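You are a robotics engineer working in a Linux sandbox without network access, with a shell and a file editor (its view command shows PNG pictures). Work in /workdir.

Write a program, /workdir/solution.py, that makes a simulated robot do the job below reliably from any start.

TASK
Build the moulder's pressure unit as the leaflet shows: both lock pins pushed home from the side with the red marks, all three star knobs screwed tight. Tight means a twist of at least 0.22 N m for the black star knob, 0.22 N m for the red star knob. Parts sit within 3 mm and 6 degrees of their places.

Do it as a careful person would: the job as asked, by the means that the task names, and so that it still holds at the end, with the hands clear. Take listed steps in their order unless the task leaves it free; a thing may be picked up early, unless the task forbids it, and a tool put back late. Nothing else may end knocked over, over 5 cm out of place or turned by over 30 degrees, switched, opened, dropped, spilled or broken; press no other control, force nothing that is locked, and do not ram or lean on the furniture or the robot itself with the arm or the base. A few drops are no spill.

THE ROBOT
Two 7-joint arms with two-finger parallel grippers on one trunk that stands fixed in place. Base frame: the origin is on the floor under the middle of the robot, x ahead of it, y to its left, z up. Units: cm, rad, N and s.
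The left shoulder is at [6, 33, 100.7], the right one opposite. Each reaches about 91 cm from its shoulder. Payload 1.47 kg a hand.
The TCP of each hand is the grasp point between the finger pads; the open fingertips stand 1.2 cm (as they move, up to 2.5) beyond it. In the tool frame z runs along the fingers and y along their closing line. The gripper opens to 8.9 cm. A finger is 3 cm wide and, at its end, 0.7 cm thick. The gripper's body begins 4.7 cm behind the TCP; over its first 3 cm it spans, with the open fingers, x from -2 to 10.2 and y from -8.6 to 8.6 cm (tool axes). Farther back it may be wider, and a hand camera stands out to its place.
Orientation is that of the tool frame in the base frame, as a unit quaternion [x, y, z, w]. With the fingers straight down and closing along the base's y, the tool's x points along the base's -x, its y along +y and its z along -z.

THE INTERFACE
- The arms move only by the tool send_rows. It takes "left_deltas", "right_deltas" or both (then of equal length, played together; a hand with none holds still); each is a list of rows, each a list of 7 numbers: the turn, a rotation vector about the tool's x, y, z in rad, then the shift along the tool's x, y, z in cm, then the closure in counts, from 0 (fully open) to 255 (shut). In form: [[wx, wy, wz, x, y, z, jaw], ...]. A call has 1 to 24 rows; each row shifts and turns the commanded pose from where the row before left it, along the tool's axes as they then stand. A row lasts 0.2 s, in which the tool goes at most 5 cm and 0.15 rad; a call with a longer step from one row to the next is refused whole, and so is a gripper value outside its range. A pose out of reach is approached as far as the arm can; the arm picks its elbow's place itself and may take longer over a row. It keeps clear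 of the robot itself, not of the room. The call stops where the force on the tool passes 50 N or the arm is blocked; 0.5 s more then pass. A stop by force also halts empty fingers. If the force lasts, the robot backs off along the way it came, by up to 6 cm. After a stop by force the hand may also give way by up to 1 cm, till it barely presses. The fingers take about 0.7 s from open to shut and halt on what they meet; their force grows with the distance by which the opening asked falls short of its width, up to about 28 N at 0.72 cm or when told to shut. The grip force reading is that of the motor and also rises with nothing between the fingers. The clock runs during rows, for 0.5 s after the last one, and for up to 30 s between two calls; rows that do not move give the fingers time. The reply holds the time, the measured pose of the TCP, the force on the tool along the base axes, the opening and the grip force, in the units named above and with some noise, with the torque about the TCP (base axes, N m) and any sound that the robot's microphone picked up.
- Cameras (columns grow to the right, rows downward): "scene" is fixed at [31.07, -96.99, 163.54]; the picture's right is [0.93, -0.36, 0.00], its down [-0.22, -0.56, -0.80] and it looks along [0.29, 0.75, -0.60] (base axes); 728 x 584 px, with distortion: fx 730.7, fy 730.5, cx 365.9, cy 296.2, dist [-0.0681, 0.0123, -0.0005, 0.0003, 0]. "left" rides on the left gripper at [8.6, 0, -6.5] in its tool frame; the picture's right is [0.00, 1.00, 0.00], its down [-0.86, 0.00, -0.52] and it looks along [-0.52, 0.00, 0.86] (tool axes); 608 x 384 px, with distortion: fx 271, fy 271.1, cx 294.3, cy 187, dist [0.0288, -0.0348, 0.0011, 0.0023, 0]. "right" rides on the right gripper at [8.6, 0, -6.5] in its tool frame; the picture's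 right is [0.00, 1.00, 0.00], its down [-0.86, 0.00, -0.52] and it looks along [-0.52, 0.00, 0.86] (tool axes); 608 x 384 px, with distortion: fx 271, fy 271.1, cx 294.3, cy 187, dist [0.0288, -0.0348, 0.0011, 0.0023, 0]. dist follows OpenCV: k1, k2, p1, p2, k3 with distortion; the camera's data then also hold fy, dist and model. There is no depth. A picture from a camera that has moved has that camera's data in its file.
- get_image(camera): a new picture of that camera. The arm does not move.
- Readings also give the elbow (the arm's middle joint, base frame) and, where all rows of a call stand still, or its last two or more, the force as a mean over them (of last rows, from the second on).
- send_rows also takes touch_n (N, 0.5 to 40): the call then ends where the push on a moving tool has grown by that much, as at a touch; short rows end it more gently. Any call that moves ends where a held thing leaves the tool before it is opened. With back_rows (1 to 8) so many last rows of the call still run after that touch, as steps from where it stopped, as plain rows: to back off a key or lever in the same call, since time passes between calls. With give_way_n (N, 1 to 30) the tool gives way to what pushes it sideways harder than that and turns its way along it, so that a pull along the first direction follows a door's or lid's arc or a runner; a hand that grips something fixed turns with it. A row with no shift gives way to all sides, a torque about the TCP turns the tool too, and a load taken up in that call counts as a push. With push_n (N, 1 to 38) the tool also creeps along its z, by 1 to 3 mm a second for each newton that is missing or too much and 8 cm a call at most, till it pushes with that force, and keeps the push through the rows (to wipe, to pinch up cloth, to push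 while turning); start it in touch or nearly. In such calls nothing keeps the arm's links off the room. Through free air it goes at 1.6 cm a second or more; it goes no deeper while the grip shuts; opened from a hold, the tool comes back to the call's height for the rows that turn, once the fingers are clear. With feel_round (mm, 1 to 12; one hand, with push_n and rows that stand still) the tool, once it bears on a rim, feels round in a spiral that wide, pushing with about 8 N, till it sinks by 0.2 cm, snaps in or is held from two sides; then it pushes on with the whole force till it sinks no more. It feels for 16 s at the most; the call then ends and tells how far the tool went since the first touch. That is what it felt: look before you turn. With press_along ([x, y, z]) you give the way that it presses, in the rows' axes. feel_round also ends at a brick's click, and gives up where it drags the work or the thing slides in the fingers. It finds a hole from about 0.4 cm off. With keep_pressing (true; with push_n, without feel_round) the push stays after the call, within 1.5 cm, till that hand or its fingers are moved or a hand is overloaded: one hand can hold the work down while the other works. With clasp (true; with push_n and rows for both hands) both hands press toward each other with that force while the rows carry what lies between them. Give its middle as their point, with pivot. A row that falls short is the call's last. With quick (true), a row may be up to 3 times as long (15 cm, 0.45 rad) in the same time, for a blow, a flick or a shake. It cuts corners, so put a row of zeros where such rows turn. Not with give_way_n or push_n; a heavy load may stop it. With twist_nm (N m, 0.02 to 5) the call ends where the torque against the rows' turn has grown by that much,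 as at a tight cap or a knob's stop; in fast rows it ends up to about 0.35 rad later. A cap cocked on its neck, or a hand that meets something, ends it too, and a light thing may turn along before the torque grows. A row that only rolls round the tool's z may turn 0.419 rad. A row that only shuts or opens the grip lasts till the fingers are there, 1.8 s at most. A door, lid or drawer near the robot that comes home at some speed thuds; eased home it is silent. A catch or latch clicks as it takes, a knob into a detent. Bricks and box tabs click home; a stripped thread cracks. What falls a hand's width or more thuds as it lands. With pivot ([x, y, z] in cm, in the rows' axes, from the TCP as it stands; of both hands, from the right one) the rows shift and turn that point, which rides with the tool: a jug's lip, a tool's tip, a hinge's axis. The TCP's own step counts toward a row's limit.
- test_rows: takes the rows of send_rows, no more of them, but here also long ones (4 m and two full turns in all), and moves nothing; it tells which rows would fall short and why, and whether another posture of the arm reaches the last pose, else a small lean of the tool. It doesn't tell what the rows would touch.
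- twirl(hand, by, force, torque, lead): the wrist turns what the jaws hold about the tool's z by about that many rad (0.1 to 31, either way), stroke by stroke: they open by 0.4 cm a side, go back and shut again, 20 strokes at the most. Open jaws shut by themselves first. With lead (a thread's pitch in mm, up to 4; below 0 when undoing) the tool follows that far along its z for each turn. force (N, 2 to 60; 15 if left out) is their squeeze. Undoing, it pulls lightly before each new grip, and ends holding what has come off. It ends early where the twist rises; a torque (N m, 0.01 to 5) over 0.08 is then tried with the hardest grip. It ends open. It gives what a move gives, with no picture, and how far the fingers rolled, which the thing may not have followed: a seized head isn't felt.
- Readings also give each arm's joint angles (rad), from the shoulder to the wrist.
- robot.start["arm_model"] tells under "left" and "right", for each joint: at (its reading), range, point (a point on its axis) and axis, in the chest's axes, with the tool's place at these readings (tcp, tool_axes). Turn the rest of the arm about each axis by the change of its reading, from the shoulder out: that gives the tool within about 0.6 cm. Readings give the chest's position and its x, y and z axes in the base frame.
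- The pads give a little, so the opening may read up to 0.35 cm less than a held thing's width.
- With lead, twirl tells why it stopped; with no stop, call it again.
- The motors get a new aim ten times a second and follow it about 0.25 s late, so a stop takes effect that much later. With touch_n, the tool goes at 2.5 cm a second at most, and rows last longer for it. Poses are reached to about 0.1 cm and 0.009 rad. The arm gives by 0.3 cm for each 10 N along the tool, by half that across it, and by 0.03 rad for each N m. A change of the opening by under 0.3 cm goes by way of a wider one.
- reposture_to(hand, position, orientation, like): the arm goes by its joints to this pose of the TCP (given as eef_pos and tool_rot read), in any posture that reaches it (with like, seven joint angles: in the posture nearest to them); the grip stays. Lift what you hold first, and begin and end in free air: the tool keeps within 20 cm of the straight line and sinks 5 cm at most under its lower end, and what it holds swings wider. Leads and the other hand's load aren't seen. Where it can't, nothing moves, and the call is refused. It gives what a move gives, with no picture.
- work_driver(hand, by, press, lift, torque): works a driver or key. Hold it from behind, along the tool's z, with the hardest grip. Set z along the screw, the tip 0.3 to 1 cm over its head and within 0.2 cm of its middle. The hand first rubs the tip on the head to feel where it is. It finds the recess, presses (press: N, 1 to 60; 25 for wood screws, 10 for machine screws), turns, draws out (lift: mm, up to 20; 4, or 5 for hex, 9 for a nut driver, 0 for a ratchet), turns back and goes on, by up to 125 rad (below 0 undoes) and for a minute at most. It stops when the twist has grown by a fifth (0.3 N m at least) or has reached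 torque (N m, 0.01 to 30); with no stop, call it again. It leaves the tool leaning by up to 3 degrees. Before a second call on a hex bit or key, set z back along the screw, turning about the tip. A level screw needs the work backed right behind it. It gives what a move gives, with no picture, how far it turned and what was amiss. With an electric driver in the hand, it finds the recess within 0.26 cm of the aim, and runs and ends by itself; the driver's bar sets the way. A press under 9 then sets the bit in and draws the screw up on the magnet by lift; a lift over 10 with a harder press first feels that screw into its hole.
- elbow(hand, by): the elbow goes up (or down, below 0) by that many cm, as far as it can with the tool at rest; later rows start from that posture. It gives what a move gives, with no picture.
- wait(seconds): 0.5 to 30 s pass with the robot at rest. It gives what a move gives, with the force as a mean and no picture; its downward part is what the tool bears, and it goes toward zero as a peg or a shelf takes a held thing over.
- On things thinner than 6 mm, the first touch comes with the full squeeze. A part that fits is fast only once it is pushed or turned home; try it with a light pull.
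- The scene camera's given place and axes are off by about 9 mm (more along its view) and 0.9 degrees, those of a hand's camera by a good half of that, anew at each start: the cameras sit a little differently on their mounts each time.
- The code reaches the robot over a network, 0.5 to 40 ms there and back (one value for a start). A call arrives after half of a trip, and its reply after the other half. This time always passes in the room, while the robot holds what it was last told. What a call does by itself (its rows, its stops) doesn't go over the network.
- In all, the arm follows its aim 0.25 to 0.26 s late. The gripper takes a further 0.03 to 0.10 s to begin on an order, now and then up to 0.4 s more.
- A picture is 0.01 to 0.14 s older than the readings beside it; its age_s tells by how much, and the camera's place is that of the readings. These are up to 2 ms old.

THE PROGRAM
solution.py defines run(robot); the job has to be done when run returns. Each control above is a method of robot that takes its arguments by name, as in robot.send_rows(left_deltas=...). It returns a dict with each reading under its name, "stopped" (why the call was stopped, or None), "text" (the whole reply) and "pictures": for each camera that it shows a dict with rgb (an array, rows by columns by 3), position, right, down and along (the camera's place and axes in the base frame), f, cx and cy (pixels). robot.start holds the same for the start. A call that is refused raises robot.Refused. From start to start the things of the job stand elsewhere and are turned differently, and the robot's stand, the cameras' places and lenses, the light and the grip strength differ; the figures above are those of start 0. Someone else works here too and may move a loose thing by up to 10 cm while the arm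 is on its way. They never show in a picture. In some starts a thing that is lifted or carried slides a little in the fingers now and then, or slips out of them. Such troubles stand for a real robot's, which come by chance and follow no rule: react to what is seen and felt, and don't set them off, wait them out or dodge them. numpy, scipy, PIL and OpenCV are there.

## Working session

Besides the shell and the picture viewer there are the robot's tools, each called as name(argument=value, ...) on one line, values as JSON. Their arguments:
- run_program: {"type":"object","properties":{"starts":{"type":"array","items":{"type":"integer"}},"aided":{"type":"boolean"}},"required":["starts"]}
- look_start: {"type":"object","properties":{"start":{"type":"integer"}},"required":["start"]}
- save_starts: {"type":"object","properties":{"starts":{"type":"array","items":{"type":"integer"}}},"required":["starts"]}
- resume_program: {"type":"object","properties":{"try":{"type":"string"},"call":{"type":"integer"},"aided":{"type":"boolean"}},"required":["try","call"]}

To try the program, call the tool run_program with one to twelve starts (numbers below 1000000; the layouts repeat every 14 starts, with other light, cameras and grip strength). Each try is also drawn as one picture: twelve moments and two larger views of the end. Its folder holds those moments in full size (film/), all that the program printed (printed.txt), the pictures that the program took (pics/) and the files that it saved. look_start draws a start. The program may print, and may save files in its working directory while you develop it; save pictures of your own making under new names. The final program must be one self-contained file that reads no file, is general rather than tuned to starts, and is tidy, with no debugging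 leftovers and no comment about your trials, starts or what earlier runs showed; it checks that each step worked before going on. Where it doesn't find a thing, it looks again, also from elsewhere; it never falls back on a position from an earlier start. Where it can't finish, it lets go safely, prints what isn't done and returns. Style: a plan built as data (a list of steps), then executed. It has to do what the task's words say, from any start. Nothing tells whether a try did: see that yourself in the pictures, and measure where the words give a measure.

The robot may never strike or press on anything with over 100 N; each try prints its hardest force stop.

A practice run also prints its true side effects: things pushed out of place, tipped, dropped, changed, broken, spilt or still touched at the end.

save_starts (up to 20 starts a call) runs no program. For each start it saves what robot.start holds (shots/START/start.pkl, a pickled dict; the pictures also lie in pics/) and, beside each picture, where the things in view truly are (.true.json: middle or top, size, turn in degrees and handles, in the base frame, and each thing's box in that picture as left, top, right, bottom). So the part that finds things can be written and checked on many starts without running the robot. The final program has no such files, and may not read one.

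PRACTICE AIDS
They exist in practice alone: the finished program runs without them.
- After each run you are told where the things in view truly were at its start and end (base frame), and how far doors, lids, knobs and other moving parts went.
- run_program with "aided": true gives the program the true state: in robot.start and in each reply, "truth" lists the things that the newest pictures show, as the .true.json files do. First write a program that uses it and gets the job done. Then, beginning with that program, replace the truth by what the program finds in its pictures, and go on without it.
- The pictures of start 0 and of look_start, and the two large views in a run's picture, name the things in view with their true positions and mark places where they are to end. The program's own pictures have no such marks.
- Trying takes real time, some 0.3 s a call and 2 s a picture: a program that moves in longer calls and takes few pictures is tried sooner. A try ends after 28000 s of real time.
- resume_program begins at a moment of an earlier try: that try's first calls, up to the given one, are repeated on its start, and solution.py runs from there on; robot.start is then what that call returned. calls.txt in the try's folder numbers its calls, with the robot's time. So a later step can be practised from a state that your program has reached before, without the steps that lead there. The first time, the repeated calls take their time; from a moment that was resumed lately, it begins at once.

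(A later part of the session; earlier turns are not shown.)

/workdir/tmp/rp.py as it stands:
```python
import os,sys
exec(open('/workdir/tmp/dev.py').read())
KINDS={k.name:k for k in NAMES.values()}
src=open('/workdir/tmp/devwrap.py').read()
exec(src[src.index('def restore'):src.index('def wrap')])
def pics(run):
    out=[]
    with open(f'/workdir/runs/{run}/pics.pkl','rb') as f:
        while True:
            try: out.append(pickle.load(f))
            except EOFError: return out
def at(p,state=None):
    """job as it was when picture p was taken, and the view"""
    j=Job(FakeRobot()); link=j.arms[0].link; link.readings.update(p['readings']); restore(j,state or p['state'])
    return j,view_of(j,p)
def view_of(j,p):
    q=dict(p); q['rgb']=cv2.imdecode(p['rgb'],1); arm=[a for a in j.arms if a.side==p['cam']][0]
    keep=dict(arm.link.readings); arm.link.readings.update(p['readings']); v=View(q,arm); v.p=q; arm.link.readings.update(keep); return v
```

```bash
cd /workdir && cmp solution.py tmp/solution_025.py && echo same && wc solution.py && ls src runs | head -80
```

```text
same
  2352  14479 121604 solution.py
runs:
002_start0
003_start1
004_start1
005_start1
006_start1
007_start1
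008_start1
009_start1
010_start1
011_start1
012_start1
013_start2
013_start3
013_start7
013_start8
014_start14
014_start15
014_start18
014_start19
014_start20
014_start23
014_start24
014_start25
014_start26
014_start27
015_start0
015_start1
015_start2
015_start5
016_start0
016_start1
016_start10
016_start2
016_start5
016_start7
017_start29
017_start30
017_start31
017_start34
017_start36
017_start38
018_start29
018_start30
018_start31
018_start34
018_start36
018_start38
019_start22
019_start32
019_start37
019_start39
019_start40
019_start41
019_start44
019_start48
020_start100
020_start101
020_start103
020_start104
020_start105
020_start106
020_start107
020_start108
020_start109
020_start110
021_start200
021_start201
021_start203
021_start206
021_start208
021_start209
021_start210
021_start211
021_start212
021_start213
022_start300
022_start301
022_start302
022_start303
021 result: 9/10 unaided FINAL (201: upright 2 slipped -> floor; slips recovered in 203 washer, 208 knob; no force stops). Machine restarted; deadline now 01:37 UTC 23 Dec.
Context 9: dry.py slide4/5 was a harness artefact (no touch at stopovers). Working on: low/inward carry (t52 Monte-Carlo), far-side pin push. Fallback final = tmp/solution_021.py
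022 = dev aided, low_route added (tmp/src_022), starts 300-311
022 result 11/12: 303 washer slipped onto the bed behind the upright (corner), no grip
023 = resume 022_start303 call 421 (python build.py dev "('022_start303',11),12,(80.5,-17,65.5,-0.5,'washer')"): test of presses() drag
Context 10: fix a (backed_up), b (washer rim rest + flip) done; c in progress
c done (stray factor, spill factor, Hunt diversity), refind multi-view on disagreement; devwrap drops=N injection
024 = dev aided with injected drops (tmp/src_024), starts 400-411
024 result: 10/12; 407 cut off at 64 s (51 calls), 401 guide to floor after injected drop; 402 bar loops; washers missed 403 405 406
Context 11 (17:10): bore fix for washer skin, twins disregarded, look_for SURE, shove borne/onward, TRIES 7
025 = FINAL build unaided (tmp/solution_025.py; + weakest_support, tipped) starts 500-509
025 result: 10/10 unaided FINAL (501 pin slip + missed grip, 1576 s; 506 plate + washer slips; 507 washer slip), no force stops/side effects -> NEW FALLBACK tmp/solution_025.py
```

```bash
cd /workdir && wc -l src/* && cat tmp/t75.py && grep -n "def track_held" -A75 src/f_scene*
```

```text
   117 src/a_geom.py
   134 src/b_shape.py
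   208 src/c_parts.py
   219 src/d_arm.py
   364 src/e_vision.py
   370 src/f_scene.py
   450 src/g_planner.py
   490 src/h_job.py
  2352 total
exec(open('/workdir/tmp/rp.py').read())
H=pickle.load(open('/workdir/tmp/held.pkl','rb'))
def herr(part,v,truth):
    T=part.pose_in(v); c=apply(T,part.kind.shape.middle); ts=[t for t in truth if NAMES.get(t['name']) is part.kind]
    if not ts: return None
    t=min(ts,key=lambda t:np.linalg.norm(t['centre']-c)); e=c-t['centre']
    if np.linalg.norm(e)>3: return None
    if part.kind is PIN:
        side=unit(np.cross(T[:3,2],Z)); dyaw=(np.degrees(np.arctan2(*T[1::-1,2]))-t['yaw']+45)%90-45
        return np.array([e[2]+2.7*(T[2,2]+np.cos(np.radians(t['tilt']))),e@side-2.7*np.radians(dyaw)])
    tl=angle_between(T[:3,2],Z); return np.array([np.linalg.norm(e[:2]),abs(min(tl,180-tl)-min(t['tilt'],180-t['tilt']))])
def cases(kinds=None,first=True):
    for h in H:
        if h['first']==first or first is None:
            name=[b for b in h['b']['state']['bodies'] if b[2]==h['b']['cam']]
            if name and (kinds is None or KINDS[name[0][0]] in kinds):
                j,v=at(h['b']); part=v.arm.held
                if herr(part,v,h['b']['truth']) is not None: yield h,j,v.against(view_of(j,h['a'])),part
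if __name__=='__main__':
  R={}
  for h,j,v,part in cases():
    e0=herr(part,v,h['b']['truth']); b=part.local; s=j.scene.track_held(v,part); e1=herr(part,v,h['b']['truth'])
    if e1 is not None: R.setdefault(part.kind.name,[]).append((*e0,*e1,s,*gap(b,part.local),int(h['run'][-3:]),h['n'],'False' in h['next']))
  pickle.dump(R,open('/workdir/tmp/heldres.pkl','wb'))
  for k,r in R.items():
    r=np.array(r); print(k,len(r),'prior',np.percentile(np.abs(r[:,:2]),[50,80,95],axis=0).T.ravel(),'fitted',np.percentile(np.abs(r[:,2:4]),[50,80,95],axis=0).T.ravel())
  r=np.array(R['lock pin']); print(r[(np.abs(r[:,:4])>.2).any(1)])
320:    def track_held(self, view, part, doubtful=False):
321-        """Fit a part in the hand, where it was or where it may have slid or swung. A picture tells little of its
322-        distance."""
323-        sight = apply(part.pose_in(view), part.kind.shape.middle) - view.camera[:3, 3]
324-        pinch = shift(z=tip_reach(view.arm.opening) - 0.6)
325-        about, before = frame(apply(view.tool @ pinch, (0, 0, 0)), sight, view.tool[:3, 1]), part.local
326-        down = -view.tool[2, :3] * [1, 0, 1]
327-        trials = [(before, [0.7, 0.7, 0.7], [0.12, 0.06, 0.05], 0), (before, [4, 7, 4], [0.6, 0.1, 0.15], 0.08)]
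328-        slid = [moved(before, slide * down) for slide in np.arange(0.3, 3.1, 0.3)]
329-        trials += [(start, [1, 2, 1], [0.15, 0.06, 0.1], 0.1) for start in slid if is_pinched(part.kind, start, view.arm.opening)]
330-        support = self.track(view, part, about, trials)
331-        if doubtful or support < 0.45:
332-            along = before[:3, np.argmax(part.kind.shape.high)]
333-            slides = [0.8 * down, *np.outer(np.arange(-2, 3) * part.kind.shape.radius / 4, along)]
334-            starts = [moved(pinch @ turn(Y, swing) @ inverse(pinch) @ before, slide) for swing in range(-60, 61, 15) for slide in slides]
335-            trials = [(start, [3, 7, 3], [0.6, 0.1, 0.4], 0.12) for start in starts]
336-            support = self.track(view, part, about, [(part.local, [0.3] * 3, [0.03] * 3, 0), *trials])
337-        return support
338-
339-    def track_placed(self, view, part, seat):
340-        """Fit a part that has been let go: where it should be, nearby, or anywhere on the way into its seat."""
341-        trials = [(part.local, [1, 1, 1], [0.1, 0.1, 0.1], 0), (part.local, [5, 5, 3], [0.5, 0.5, 0.5], 0.08)]
342-        trials += [(part.kind.nearest_like(seat.drawn_out(out), part.local), [3, 3, 2], [0.2, 0.2, 0.2], 0.1)
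343-                   for out in np.arange(0, seat.depth, 0.5)]
344-        sights = Sights([view], [body for body in self.bodies if body is not part])
345-        return self.track(view, part, pose(apply(part.pose_in(), part.kind.shape.middle)), trials, sights)
346-
347-
348-def is_over(point, feet, margin):
349-    """Whether a point, seen from above, lies among the feet or within a margin of them."""
350-    return len(feet) > 0 and cv2.pointPolygonTest(cv2.convexHull(feet[:, :2].astype(np.float32)), point[:2].tolist(), True) > -margin
351-
352-
353-def is_pinched(kind, T, opening):
354-    """Whether a thing at a pose in the tool's frame touches both pads."""
355-    x, y, z = apply(T, kind.skin).T
356-    y = y[(np.abs(x) < 1.7) & (z < tip_reach(opening) + 0.2)]
357-    return len(y) > 0 and np.ptp(y) > opening - 0.5
358-
359-
360-def overlap(a, b):
361-    """Whether two bodies are deep in each other."""
362-    return b.kind.shape.distance(apply(inverse(b.pose_in()) @ a.pose_in(), np.vstack([a.kind.skin, a.kind.shape.centres]))).min() < -0.23
363-
364-
365-def closest_views(views, point):
366-    """The views, with those that show a point first and the closest foremost."""
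367-    def hidden(view):
368-        return not (view.project(point[None], 10)[2][0] and view.meet(point[None], ())[0] > 1)
369-
370-    return sorted(views, key=lambda view: (hidden(view), np.linalg.norm(view.camera[:3, 3] - point)))
```

```bash
cd /workdir && cat src/h_job*
```

```text
# ---------------------------------------------------------------- the work

SURVEY_Y = {"left": (42, 14), "right": (-30, -6)}
SNUG, TIGHT = 0.12, 0.32
KNOB_OPEN, KNOB_LIGHT = 5.4, 3.95
TRIES = 7
PECKS = [(0, 0), (0, 0), *(radius * heading(angle)[:2] for radius in (0.15, 0.3) for angle in (0, 180, 60, 240, 120, 300))]


class Job:
    def __init__(self, robot):
        link = Link(robot)
        self.arms = [Arm(link, side) for side in ("left", "right")]
        self.scene = Scene()
        self.planner = Planner(self.scene)
        self.seated, self.last_seen = {}, {}

    # Getting about

    def nearest_first(self, point):
        return sorted(self.arms, key=lambda arm: np.linalg.norm(arm.shoulder - point))

    def go(self, arm, target):
        distance, angle = gap(arm.aim, target)
        if np.linalg.norm((target - arm.aim)[:2, 3]) > 2.5 or distance > 6 or angle > 15:
            (top, _), *stages = self.planner.route(arm, target)
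            if gap(arm.aim, top)[0] > 0.1:
                arm.move(top, pace=1.5)
            for stage in stages:
                arm.swing(*stage)
        if max(gap(arm.aim, target)) > 0.02 and arm.creep(target, pace=1.0):
            raise Trouble(f"the {arm.side} hand met something on its way")

    def park(self, arm):
        if gap(arm.aim, arm.rest)[0] > 3:
            self.go(arm, arm.rest)

    def travel(self, arm, target):
        for other in self.arms:
            if other is not arm:
                self.park(other)
        self.go(arm, target)

    # Looking

    def view_from(self, arm, tool):
        self.travel(arm, tool)
        return arm.look()

    def survey(self, arm):
        """Views of the arm's half of the table."""
        outer, inner = SURVEY_Y[arm.side]
        arm.set_opening(FULL_OPENING)
        for x, y, tilt in ((57, outer, 35), (57, inner, 35), (68, inner, 45), (68, outer, 45)):
            lean = leaning((0, 0, 0), 0, tilt)
            yield self.view_from(arm, moved(lean, (x, y, 107) - (lean @ CAMERA)[:3, 3]))

    def views_of(self, arm, point, count):
        """Views of a point from different sides."""
        for tool in self.planner.viewpoints(arm, point)[:count]:
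            yield self.view_from(arm, tool)

    def take_stock(self):
        """Find the bed, how the cameras sit, the board and the parts."""
        scene, overview, close, pad = self.scene, [], [], None
        scene.bodies.clear()
        for arm in self.arms:
            arm.camera.local = CAMERA
            overview += self.survey(arm)
            pad = pad or scene.find_pad(overview)
            close += self.views_of(arm, pad.local[:3, 3] + BED_TOP * Z, 4)
        scene.bodies.append(scene.calibrate(overview + close, pad))
        scene.find_board(overview)
        scene.add_parts(overview)

    def lose(self, part):
        self.scene.bodies.remove(part)
        self.seated = {seat: other for seat, other in self.seated.items() if other is not part}
        self.last_seen[part.kind] = part.pose_in()

    def look_for(self, seat):
        """Find a missing part: round where it was last seen, then all over the table. It may be in its seat."""
        kind, host = seat.kind, self.scene.one(seat.host)
        last = self.last_seen.get(kind, host.pose_in())
        spot = np.r_[last[:2, 3], BOARD_TOP + 1]
        arms = self.nearest_first(spot)
        arms[0].set_opening(FULL_OPENING)
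        expected = [host.pose_in() @ seat.drawn_out(out) for out in np.arange(0, seat.depth, 0.8)]
        expected += [self.scene.board.local @ T for T in kind.holders]
        views, found, rating = [], None, 0
        for more in (self.views_of(arms[0], spot, 3), *map(self.survey, arms)):
            views += more
            self.scene.keep_up(views)
            found, rating = self.scene.search(kind, views, expected, favour=0)
            if LIKELY < rating < SURE:
                views += self.views_of(self.nearest_first(found.local[:3, 3])[0], apply(found.local, kind.shape.middle), 3)
                found, rating = self.scene.search(kind, views, [found.local], favour=0)
                expected += [found.local] if found else []
            if rating > SURE:
                break
        if rating < LIKELY:
            raise Trouble(f"a {kind.name} is nowhere to be seen")
        self.scene.bodies.append(found)
        out = seat.standing_out(inverse(host.pose_in()) @ found.local)
        if out is not None and out < seat.stays + SEATED:
            self.seated[seat] = found
            found.attach(host)

    def refind(self, part, view):
        """Fit a lying part to a close view. If it does not seem to lie as it did, look from other sides too."""
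        kind, views = part.kind, [view]
        self.lose(part)
        found, rating = self.scene.search(kind, views, [part.local], near=part.local[:3, 3], rounds=1)
        if rating > LIKELY and (rating < CREDIBLE or not kind.agree(found.local, part.local)):
            views += self.views_of(view.arm, apply(found.local, kind.shape.middle), 2)
            found, rating = self.scene.search(kind, views, [found.local, part.local], favour=0, near=found.local[:3, 3], rounds=1)
        if rating < CREDIBLE:
            raise Trouble(f"the {kind.name} is not where it was")
        part.local = found.local
        self.scene.keep_up(views)
        self.scene.bodies.append(part)

    def sight_unit(self, arm):
        view = arm.look()
        if self.scene.track_unit(view) < 0.3:
            self.scene.find_unit(list(self.views_of(arm, self.scene.one(BED).local[:3, 3], 3)))
            raise Trouble("the unit had to be found anew")
        return view

    def inspect(self, arm, seat, out):
        """Measure from pictures how far the part in a seat, thought to stand out by so much, does so."""
        part, measured = self.seated[seat], None
        part.local = expected = part.kind.nearest_like(seat.drawn_out(out), part.local)
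        point = apply(part.pose_in(), part.kind.shape.centres[0])
        others = sorted(self.planner.viewpoints(arm, point), key=lambda tool: -self.scene.showing(part, (tool @ CAMERA)[:3, 3]))
        here = [arm.aim] if gap(arm.aim, part.pose_in())[0] < 18 else []
        for tool in here + others[:3]:
            self.travel(arm, tool)
            view = self.sight_unit(arm)
            part.local = expected
            found = seat.standing_out(part.local) if self.scene.track_placed(view, part, seat) > 0.4 else None
            part.local = expected = part.kind.nearest_like(expected, part.local)
            measured = measured if found is None else found
            if found is not None and abs(found - out) < SEATED:
                self.scene.track_unit(view)
                return found
        if measured is None:
            self.lose(part)
            raise Trouble(f"the {part.kind.name} is not seen in its place")
        part.local = moved(expected, (out - measured) * seat.way)
        return measured

    # Handling

    def approach(self, carry):
        """Bring the fingers to a part; returns the tool pose aimed at, or None if things lie otherwise than planned."""
        arm, part, kind, planned = carry.arm, carry.part, carry.part.kind, carry.part.local
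        arm.set_opening(carry.grips.width + carry.grips.gap)
        ready = backed(planned @ carry.grip, STAND_OFF)
        view = self.view_from(arm, ready)
        if self.scene.showing(part, view.camera[:3, 3]) > 0.4:
            self.refind(part, view)
        target = kind.nearest_like(part.local, planned) @ carry.grip
        if not kind.agree(part.local, planned) or self.planner.room([target, backed(target, 3)], arm.opening, part) < -0.2:
            return None
        if gap(arm.aim, ready)[0] > 1:
            self.go(arm, ready)
        arm.creep(backed(target, 3), pace=1.0) or arm.creep(backed(target, 2), target)
        if gap(arm.tool, target)[0] > 0.35:
            raise Trouble(f"the fingers met something by the {kind.name}")
        return target

    def pick(self, carry):
        """Take hold of a part; returns False if things lie otherwise than planned."""
        arm, part, target = carry.arm, carry.part, self.approach(carry)
        if target is None:
            return False
        arm.set_opening(0)
        if abs(arm.opening - carry.grips.width) > 0.4:
            self.lose(part)
            raise Trouble(f"the fingers missed the {part.kind.name}")
        slid = (inverse(arm.tool) @ target)[:3, 3] * [1, 0, 1]
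        part.parent, part.local = arm, moved(inverse(target) @ part.local, slid)
        arm.held, arm.held_width = part, arm.opening
        return True

    def check_hold(self, arm):
        if abs(arm.opening - arm.held_width) > 0.5:
            raise Trouble(f"the {arm.held.kind.name} slipped from the fingers")

    def line_up(self, arm, seat, goal, doubtful):
        """Hold the part before its seat, and correct the goal from pictures till they agree with it."""
        part = arm.held
        for _ in range(5):
            ready = moved(goal, -(seat.depth - seat.short + 1.2) * self.scene.locate(seat)[1])
            high, low = ((self.planner.raised(arm, ready, rise) or [ready])[0] for rise in (6, 2))
            above = self.view_from(arm, high)
            self.go(arm, low)
            self.check_hold(arm)
            view = arm.look() if seat.host is BOARD else self.sight_unit(arm)
            self.scene.track_held(view.against(above), part, doubtful)
            home = part.kind.nearest_like(self.scene.locate(seat)[0], goal @ part.local)
            distance, angle = gap(goal @ part.local, home)
            goal = home @ inverse(part.local)
            if distance < 0.3 and angle < 2:
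                return goal
            if distance > 1 or angle > 6:
                goal = self.planner.goal(arm, seat)
            if goal is None:
                break
        raise Trouble(f"the {part.kind.name} cannot be lined up as it is held")

    def press_in(self, arm, seat, goal):
        """Bring the part in by touch; returns whether it went in, and draws it back if not."""
        way, depth = self.scene.locate(seat)[1], seat.depth - seat.short
        beyond = 0.0 if seat.short else 0.4

        def left():
            return (goal - arm.tool)[:3, 3] @ way

        if not arm.creep(moved(goal, -(depth + 0.5) * way), touch=4):
            arm.creep(moved(goal, -(depth + 0.2) * way), moved(goal, beyond * way), pace=0.25, touch=4)
        if seat.host is not BOARD and left() > 0.2:
            arm.creep(moved(arm.tool, 0.6 * way), pace=0.1, touch=8)
            if 0.2 < left() < depth - 0.5:
                arm.creep(moved(arm.tool, (left() + beyond) * way), pace=0.2, touch=10)
        self.check_hold(arm)
        if seat.host is BOARD or left() < 0.3:
            return True
        arm.move(moved(arm.tool, (left() - depth - 1.2) * way), pace=0.5)
        return False

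    def release(self, arm):
        part, arm.held = arm.held, None
        part.attach(None)
        arm.set_opening(arm.held_width + RELEASE_GAP)
        arm.move(backed(arm.aim, 1.5), backed(arm.aim, STAND_OFF), pace=1.5)
        return part

    def deliver(self, arm, seat, goal):
        """Put the part in the hand into a seat and let go."""
        for number, (ahead, aside) in enumerate(PECKS):
            goal = self.line_up(arm, seat, goal, doubtful=number == 3)
            across = frame((0, 0, 0), self.scene.locate(seat)[1], goal[:3, 1])
            if self.press_in(arm, seat, moved(goal, apply(across, (ahead, aside, 0)))):
                part = self.release(arm)
                if seat.lean:
                    part.local = part.kind.nearest_like(self.scene.board.local @ seat.home, part.local)
                return part
        self.set_aside(arm)
        raise Trouble(f"the {seat.kind.name} does not go in")

    def set_aside(self, arm):
        """Lay what the hand holds on a free spot, or else on what is under it."""
        for stop in itertools.chain.from_iterable(self.planner.free_seats([arm], arm.held)):
            goal = self.planner.goal(arm, stop)
            if goal is not None:
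                return self.deliver(arm, stop, goal)
        arm.creep(moved(arm.tool, (TABLE_TOP - arm.tool[2, 3]) * Z), touch=4)
        return self.lose(self.release(arm))

    def take_up(self, carry):
        taken = self.pick(carry)
        if taken:
            carry.arm.move(moved(carry.arm.aim, 2 * Z), pace=0.5)
        return taken

    def drag(self, carry):
        """Draw a part along by one end, and let that end down."""
        arm, offset = carry.arm, (carry.goal - carry.part.local @ carry.grip)[:3, 3]
        if self.pick(carry):
            arm.creep(moved(arm.tool, 0.2 * Z), moved(arm.tool, 0.2 * Z + offset), touch=8)
            arm.creep(moved(arm.tool, -1.3 * Z), pace=0.2, touch=3)
            self.lose(self.release(arm))

    def shove(self, carry):
        """Push a part along with shut fingers, or draw it along under them."""
        arm, offset = carry.arm, (carry.goal - carry.part.local @ carry.grip)[:3, 3] * [1, 1, 0]
        if self.approach(carry) is not None:
            self.lose(carry.part)
            if carry.grips is pushes():
                arm.creep(moved(arm.tool, offset), touch=6)
                arm.move(moved(arm.tool, -0.5 * unit(offset)))
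            elif arm.creep(moved(arm.tool, -1.5 * Z), pace=0.1, touch=3):
                arm.follow(moved(arm.aim, offset), pace=0.25, push_n=5, touch_n=15)
            arm.move(backed(arm.aim, STAND_OFF), pace=1.5)

    def prepare(self, seat):
        """Have a part lie so that one carry brings it to the seat; returns that carry, or None if it is there."""
        kind, scene = seat.kind, self.scene
        for _ in range(10):
            for arm in self.arms:
                if arm.held:
                    self.set_aside(arm)
            if not scene.loose(kind) or kind in self.last_seen and sum(body.kind is kind for body in scene.bodies) < kind.count:
                self.look_for(seat)
            if seat in self.seated:
                return None
            leg = self.planner.next_leg(self.arms, [*filter(scene.is_on_bed, scene.loose(kind))] or scene.loose(kind), seat)
            if leg.stop is seat:
                return leg.carry
            if leg.carry.grips in (pushes(), presses()):
                self.shove(leg.carry)
            elif leg.stop is None:
                self.drag(leg.carry)
            elif self.take_up(leg.carry):
                self.deliver(leg.carry.arm, leg.stop, leg.carry.goal)
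        raise Trouble(f"there is no way to bring the {kind.name} to its place")

    def fetch(self, seat):
        """Get a part for the seat into a hand; returns the arm and its goal, or None if a part is there."""
        for arm in self.arms:
            if arm.held and arm.held.kind is seat.kind and (goal := self.planner.goal(arm, seat)) is not None:
                return arm, goal
        for _ in range(4):
            carry = self.prepare(seat)
            if carry is None or self.take_up(carry):
                return carry and (carry.arm, carry.goal)
        raise Trouble(f"the {seat.kind.name} does not lie as it seemed to")

    # The steps

    def fit_part(self, seat):
        fetched = None if seat in self.seated else self.fetch(seat)
        if fetched:
            arm, goal = fetched
            part = self.seated[seat] = self.deliver(arm, seat, goal)
            part.attach(self.scene.one(seat.host))
            if self.inspect(arm, seat, seat.stays) > seat.stays + SEATED and seat.kind is not PIN:
                self.lose(part)
                raise Trouble(f"the {part.kind.name} is stuck on its way")

    def push_pin(self, seat, push):
        """Push a pin with shut fingers; returns how far it then stands out by feel. A pin's head sags, so that its
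        tip may catch on the far wall: the fingers rise as they push."""
        arm, out = push.arm, max(seat.standing_out(self.seated[seat].local) or 0, 0)
        arm.set_opening(0)
        self.travel(arm, backed(moved(push.goal, -(out + 1) * self.scene.locate(seat)[1]), STAND_OFF))
        self.sight_unit(arm)
        goal, way = self.scene.one(BED).local @ seat.home @ push.grip, self.scene.locate(seat)[1]
        arm.creep(moved(goal, -(out + 1) * way), pace=1.0)
        if gap(arm.tool, moved(goal, -(out + 1) * way))[0] > 0.35:
            raise Trouble("the fingers met something by the pin")
        for aside in (0, 0.25, -0.25, 0):
            low, high = moved(goal, -(out + 0.3) * way - 0.2 * Z), moved(goal, (0.8 - out) * way + 0.2 * Z + aside * np.cross(way, Z))
            if not arm.creep(low, high, pace=0.15, touch=8) and out > 0.3:
                arm.creep(moved(goal, 0.5 * way), pace=0.15, touch=8)
            out = (goal - arm.tool)[:3, 3] @ way
            arm.move(moved(arm.tool, -0.6 * way))
            if out < 0.35:
                break
        arm.move(backed(arm.aim, STAND_OFF), pace=1.5)
        return max(out - 0.1, 0)

    def lock(self, seat):
        """Put a pin in, and push it with shut fingers till it is seen to be home."""
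        self.fit_part(seat)
        pin = self.seated[seat]
        out = seat.standing_out(pin.local)
        if out is None or out < SEATED:
            out = self.inspect(self.nearest_first(pin.pose_in()[:3, 3])[0], seat, 0)
        for _ in range(2):
            if out > SEATED / 2 and (push := self.planner.push(self.arms, pin, seat)):
                out = self.inspect(push.arm, seat, self.push_pin(seat, push))
        if out > SEATED:
            raise Trouble("the pin is not home")

    def run_down(self, arm, start, thread):
        """Turn a knob with light strokes down so much thread, till it is snug."""
        sunk, advance = 0.0, PITCH * STROKE / (2 * np.pi)
        for _ in range(12):
            arm.set_opening(KNOB_LIGHT)
            snug = arm.roll(STROKE, 0.4, advance, twist_nm=SNUG)
            sunk = min(sunk + advance, thread)
            arm.set_opening(KNOB_OPEN)
            arm.roll_back(moved(start, -sunk * Z))
            if snug:
                return

    def tighten(self, arm):
        """Turn a knob in small steps with a hard grip till it resists enough; returns whether it did."""
        free = arm.twist()
        arm.set_opening(0)
        twist = 0.0
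        for _ in range(40):
            arm.roll(0.05 if twist > 0.15 else 0.1, 0.03)
            twist = arm.twist() - free
            if twist > TIGHT:
                break
        arm.set_opening(KNOB_OPEN)
        return twist > TIGHT

    def fasten(self, seat):
        """Put a knob on its stud and screw it tight."""
        self.fit_part(seat)
        knob = self.seated[seat]
        arm, start = self.planner.over_knob(self.arms, apply(knob.pose_in(), 2 * Z))
        arm.set_opening(KNOB_OPEN)
        self.travel(arm, backed(start, STAND_OFF))
        before = knob.pose_in()
        self.sight_unit(arm)
        start = moved(start, (knob.pose_in() - before)[:3, 3])
        if arm.creep(backed(start, 2.5), pace=1.0) or arm.creep(backed(start, 2.0), start):
            raise Trouble("the fingers met something by the knob")
        self.run_down(arm, start, KNOB_THREAD + min(seat.standing_out(knob.local) or 0, 0))
        tight = self.tighten(arm)
        arm.move(backed(arm.aim, STAND_OFF), pace=1.5)
        if self.inspect(arm, seat, -KNOB_THREAD) > SEATED - KNOB_THREAD or not tight:
            raise Trouble(f"the {knob.kind.name} is not tight")

    def recover(self):
        """After trouble: note what has left the fingers, and draw empty hands back."""
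        self.arms[0].link.call("wait", seconds=1.0)
        for arm in self.arms:
            if arm.held and abs(arm.opening - arm.held_width) > 0.5:
                print(f"The {arm.held.kind.name} has left the fingers.")
                self.lose(arm.held)
                arm.held = None
            if not arm.held and self.planner.room(arm.tool, arm.opening, extra=2.0) < 1:
                arm.set_opening(min(arm.opening + RELEASE_GAP, FULL_OPENING))
                arm.follow(backed(arm.aim, STAND_OFF), pace=1.0)

    def attempt(self, step):
        for number in range(TRIES):
            try:
                if number:
                    self.recover()
                step.action(self, *step.arguments)
                return True
            except Exception as trouble:
                print(f"{step.name}: {trouble}")
        return False

    def withdraw(self):
        for arm in self.arms:
            try:
                self.recover()
                if arm.held:
                    self.set_aside(arm)
                self.park(arm)
            except Trouble as trouble:
                print(f"The {arm.side} hand is not clear: {trouble}")


# ---------------------------------------------------------------- the plan


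@dataclass
class Step:
    name: str
    action: object
    arguments: tuple = ()


def steps(name, action, seats):
    return [Step(name if len(seats) == 1 else f"{name} {number + 1}", action, (seat,)) for number, seat in enumerate(seats)]


ENDS = (SOCKET_X, -SOCKET_X)
STUD_ABOVE_BAR = UPRIGHT_TOP - SHOULDER
PIN_SEATS = [Seat(PIN, BED, shift(x, -SOCKET_FACE - PIN_HEAD, PIN_HEIGHT) @ turn(X, -90), PIN_LENGTH - PIN_HEAD, 1.7, Y) for x in ENDS]
BAR_SEAT = Seat(BAR, BED, shift(z=BED_TOP + SHOULDER), STUD_ABOVE_BAR)
PLAN = [
    Step("look over the table", Job.take_stock),
    Step("lay the bridge bar ready", Job.prepare, (BAR_SEAT,)),
    *steps("stand upright", Job.fit_part, [Seat(UPRIGHT, BED, shift(x, 0, BED_TOP), SOCKET_TOP - BED_TOP) for x in ENDS]),
    *steps("push in lock pin", Job.lock, PIN_SEATS),
    *steps("put on side guide", Job.fit_part, [Seat(GUIDE, BED, shift(x, 0, BED_TOP), DOWEL_TOP - BED_TOP) for x in (DOWEL_X, -DOWEL_X)]),
    *steps("lay in the pressure plate", Job.fit_part, [Seat(PLATE, BED, shift(z=PLATE_HEIGHT), 0.6)]),
    *steps("put on the gap sleeve", Job.fit_part, [Seat(SLEEVE, PLATE, shift(z=BOSS_TOP), PLATE_TOP - BOSS_TOP)]),
    *steps("put on the bridge bar", Job.fit_part, [BAR_SEAT]),
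    *steps("put on washer", Job.fit_part,
           [Seat(WASHER, BAR, shift(x, 0, BAR_THICKNESS), STUD_ABOVE_BAR - BAR_THICKNESS, 0.5) for x in ENDS]),
    *steps("screw on black star knob", Job.fasten,
           [Seat(BLACK_KNOB, BAR, shift(x, 0, STUD_ABOVE_BAR - KNOB_LEAD_IN), KNOB_LEAD_IN) for x in ENDS]),
    *steps("screw on the red star knob", Job.fasten, [Seat(RED_KNOB, BAR, shift(z=BAR_THICKNESS + KNOB_THREAD), KNOB_LEAD_IN)]),
    *steps("check lock pin", Job.lock, PIN_SEATS),
]


def run(robot):
    job = Job(robot)
    for number, step in enumerate(PLAN):
        if not job.attempt(step):
            print("Not done:", "; ".join(later.name for later in PLAN[number:]))
            break
    else:
        print("The pressure unit is built.")
    job.withdraw()
```

```bash
cd /workdir && sed -n 275,320p src/f_scene.py && cat tmp/rp.py && cat runs/025_start501/printed.txt
```

```text
        bed, members = self.one(BED), self.unit()
        fit([view], members, {bed: bed.slack([0, 0, degrees], [cm, cm, 0.02])}, self.bodies, (int(20 * cm), 4), (2,))
        slacks = {body: body.slack(*PLAY[body.kind], body.pose_in()) for body in members if body.kind in PLAY}
        fit([view], members, slacks, self.bodies, reaches=(2, 1.5, 1.5))
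        return edge_support([view], members, self.bodies)[0]

    def find_unit(self, views):
        """Find the bed, with the parts on it, round where it was."""
        bed, steps = self.one(BED), np.arange(-12, 12.1, 0.6)
        top, before = next((body for body in self.unit() if body.kind is PLATE), Body(PAD, FLAT)), bed.local
        poses = np.array([shift(x, y) for x, y in itertools.product(steps, steps)])[:, None] @ before
        poses = (poses @ np.array([turn(Z, yaw) for yaw in range(-24, 25, 4)])).reshape(-1, 4, 4)
        sights = Sights(views, [body for body in self.bodies if not body.rides_on(bed)])
        bed.local = poses[sights.colours(top.kind, poses @ top.local).argmax()]
        for view in views:
            self.track_unit(view, 0.8, 3.0)
        if edge_support(views, self.unit(), self.bodies)[0] < 0.45:
            bed.local = before
            raise Trouble("the unit is nowhere to be seen")

    def showing(self, part, eye):
        """The share of a part that other things leave to be seen from a point."""
        points = apply(part.pose_in(), part.kind.skin)
        hidden = np.zeros(len(points), bool)
        for body in self.bodies:
            if body is not part:
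                back = inverse(body.pose_in())
                hidden |= body.kind.shape.hides(apply(back, eye), apply(back, points))
        return 1 - hidden.mean()

    def track(self, view, part, about, trials, sights=None):
        """Fit a part to a view, from each of some (start, degrees, cm, handicap) with that slack about a frame;
        returns how well the view bears out the best of them."""
        found = []
        for (start, degrees, cm, handicap), spin in itertools.product(trials, part.kind.spins):
            part.local = start @ turn(Z, spin)
            slack = joined(part.slack(degrees, cm, about), part.slack([0, 0, 8 * part.kind.round], [0, 0, 0], part.pose_in()))
            fit([view], [part], {part: slack}, self.bodies, (int(3 + 30 * max(cm)), 4), (3, 2, 1.5, 1.5))
            support = edge_support([view], [part], self.bodies)[0]
            if sights:
                support *= min(1, 0.3 + sights.colours(part.kind, part.pose_in()[None], least=1)[0])
            found.append((support - handicap, support, part.local))
        _, support, part.local = max(found, key=FIRST)
        return support

    def track_held(self, view, part, doubtful=False):
import os,sys
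exec(open('/workdir/tmp/dev.py').read())
KINDS={k.name:k for k in NAMES.values()}
src=open('/workdir/tmp/devwrap.py').read()
exec(src[src.index('def restore'):src.index('def wrap')])
def pics(run):
    out=[]
    with open(f'/workdir/runs/{run}/pics.pkl','rb') as f:
        while True:
            try: out.append(pickle.load(f))
            except EOFError: return out
def at(p,state=None):
    """job as it was when picture p was taken, and the view"""
    j=Job(FakeRobot()); link=j.arms[0].link; link.readings.update(p['readings']); restore(j,state or p['state'])
    return j,view_of(j,p)
def view_of(j,p):
    q=dict(p); q['rgb']=cv2.imdecode(p['rgb'],1); arm=[a for a in j.arms if a.side==p['cam']][0]
    keep=dict(arm.link.readings); arm.link.readings.update(p['readings']); v=View(q,arm); v.p=q; arm.link.readings.update(keep); return v
push in lock pin 1: the lock pin slipped from the fingers
The lock pin has left the fingers.
push in lock pin 1: the fingers missed the lock pin
The pressure unit is built.
```

```bash
cd /workdir && export OMP_NUM_THREADS=1 OPENBLAS_NUM_THREADS=1 && time python tmp/t75.py
```

```text
upright 68 prior [0.06 0.09 0.13 0.63 0.88 0.96] fitted [0.08 0.13 0.17 0.37 0.64 0.86]
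lock pin 68 prior [0.04 0.1  0.18 0.05 0.09 0.14] fitted [0.07 0.18 0.33 0.04 0.09 0.14]
side guide 71 prior [0.05 0.08 0.12 0.64 0.95 2.84] fitted [0.06 0.11 0.12 0.57 1.12 3.09]
pressure plate 32 prior [0.05 0.08 0.09 0.35 0.8  0.92] fitted [0.08 0.11 0.11 0.33 0.49 0.63]
gap sleeve 33 prior [0.05 0.07 0.1  0.64 0.87 2.49] fitted [0.05 0.09 0.12 0.45 0.69 0.92]
bridge bar 31 prior [0.05 0.07 0.09 0.93 2.67 3.81] fitted [0.06 0.09 0.11 0.76 1.87 3.12]
washer 59 prior [0.04 0.08 0.14 0.83 1.73 3.95] fitted [0.05 0.08 0.09 0.79 1.89 5.22]
black star knob 65 prior [0.09 0.13 0.16 0.75 0.9  1.52] fitted [0.1  0.14 0.16 0.5  0.77 1.93]
red star knob 32 prior [0.09 0.12 0.16 0.75 0.87 3.16] fitted [0.09 0.12 0.18 0.48 0.73 1.84]
[[  0.08  -0.03  -0.29  -0.14   0.75   0.48   0.38 100.    28.     0.  ]
 [  0.05  -0.01  -0.36   0.04   0.68   0.58   1.75 104.    27.     0.  ]
 [ -0.02   0.02  -0.21  -0.01   0.77   0.15   3.46 109.    36.     0.  ]
 [  0.01   0.09   0.32   0.17   0.76   0.17   4.96 302.    32.     0.  ]
 [  0.1    0.12   0.21   0.05   0.66   0.14   2.91 304.    33.     0.  ]
 [  0.04  -0.04  -0.33   0.08   0.8    0.52   1.25 306.    26.     0.  ]
 [ -0.26  -0.05   0.04  -0.     0.74   0.08   3.85 307.    40.     0.  ]
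 [ -0.02   0.22   0.01   0.16   0.81   0.05   0.42 311.    38.     0.  ]
 [ -0.28  -0.43  -0.21  -0.44   0.49   0.11   1.62 400.    44.     0.  ]
 [ -0.08   0.04  -0.42  -0.02   0.71   0.51   1.01 402.    27.     0.  ]
 [ -0.08  -0.06  -0.44  -0.02   0.78   0.06   3.65 403.    48.     0.  ]
 [  0.02  -0.11   0.24  -0.01   0.76   0.1    3.02 405.    37.     0.  ]
 [  0.11  -0.    -0.23   0.15   0.72   0.44   0.71 406.    40.     0.  ]
 [ -0.03   0.11  -0.3    0.01   0.83   0.09   3.84 409.    30.     0.  ]
 [  0.12   0.08  -0.32   0.04   0.69   0.59   1.42 410.    51.     0.  ]
 [  0.36   0.08  -0.11  -0.11   0.71   0.04   5.39 411.    41.     0.  ]]
real	2m30.924s
user	2m24.627s
sys	0m1.776s
```

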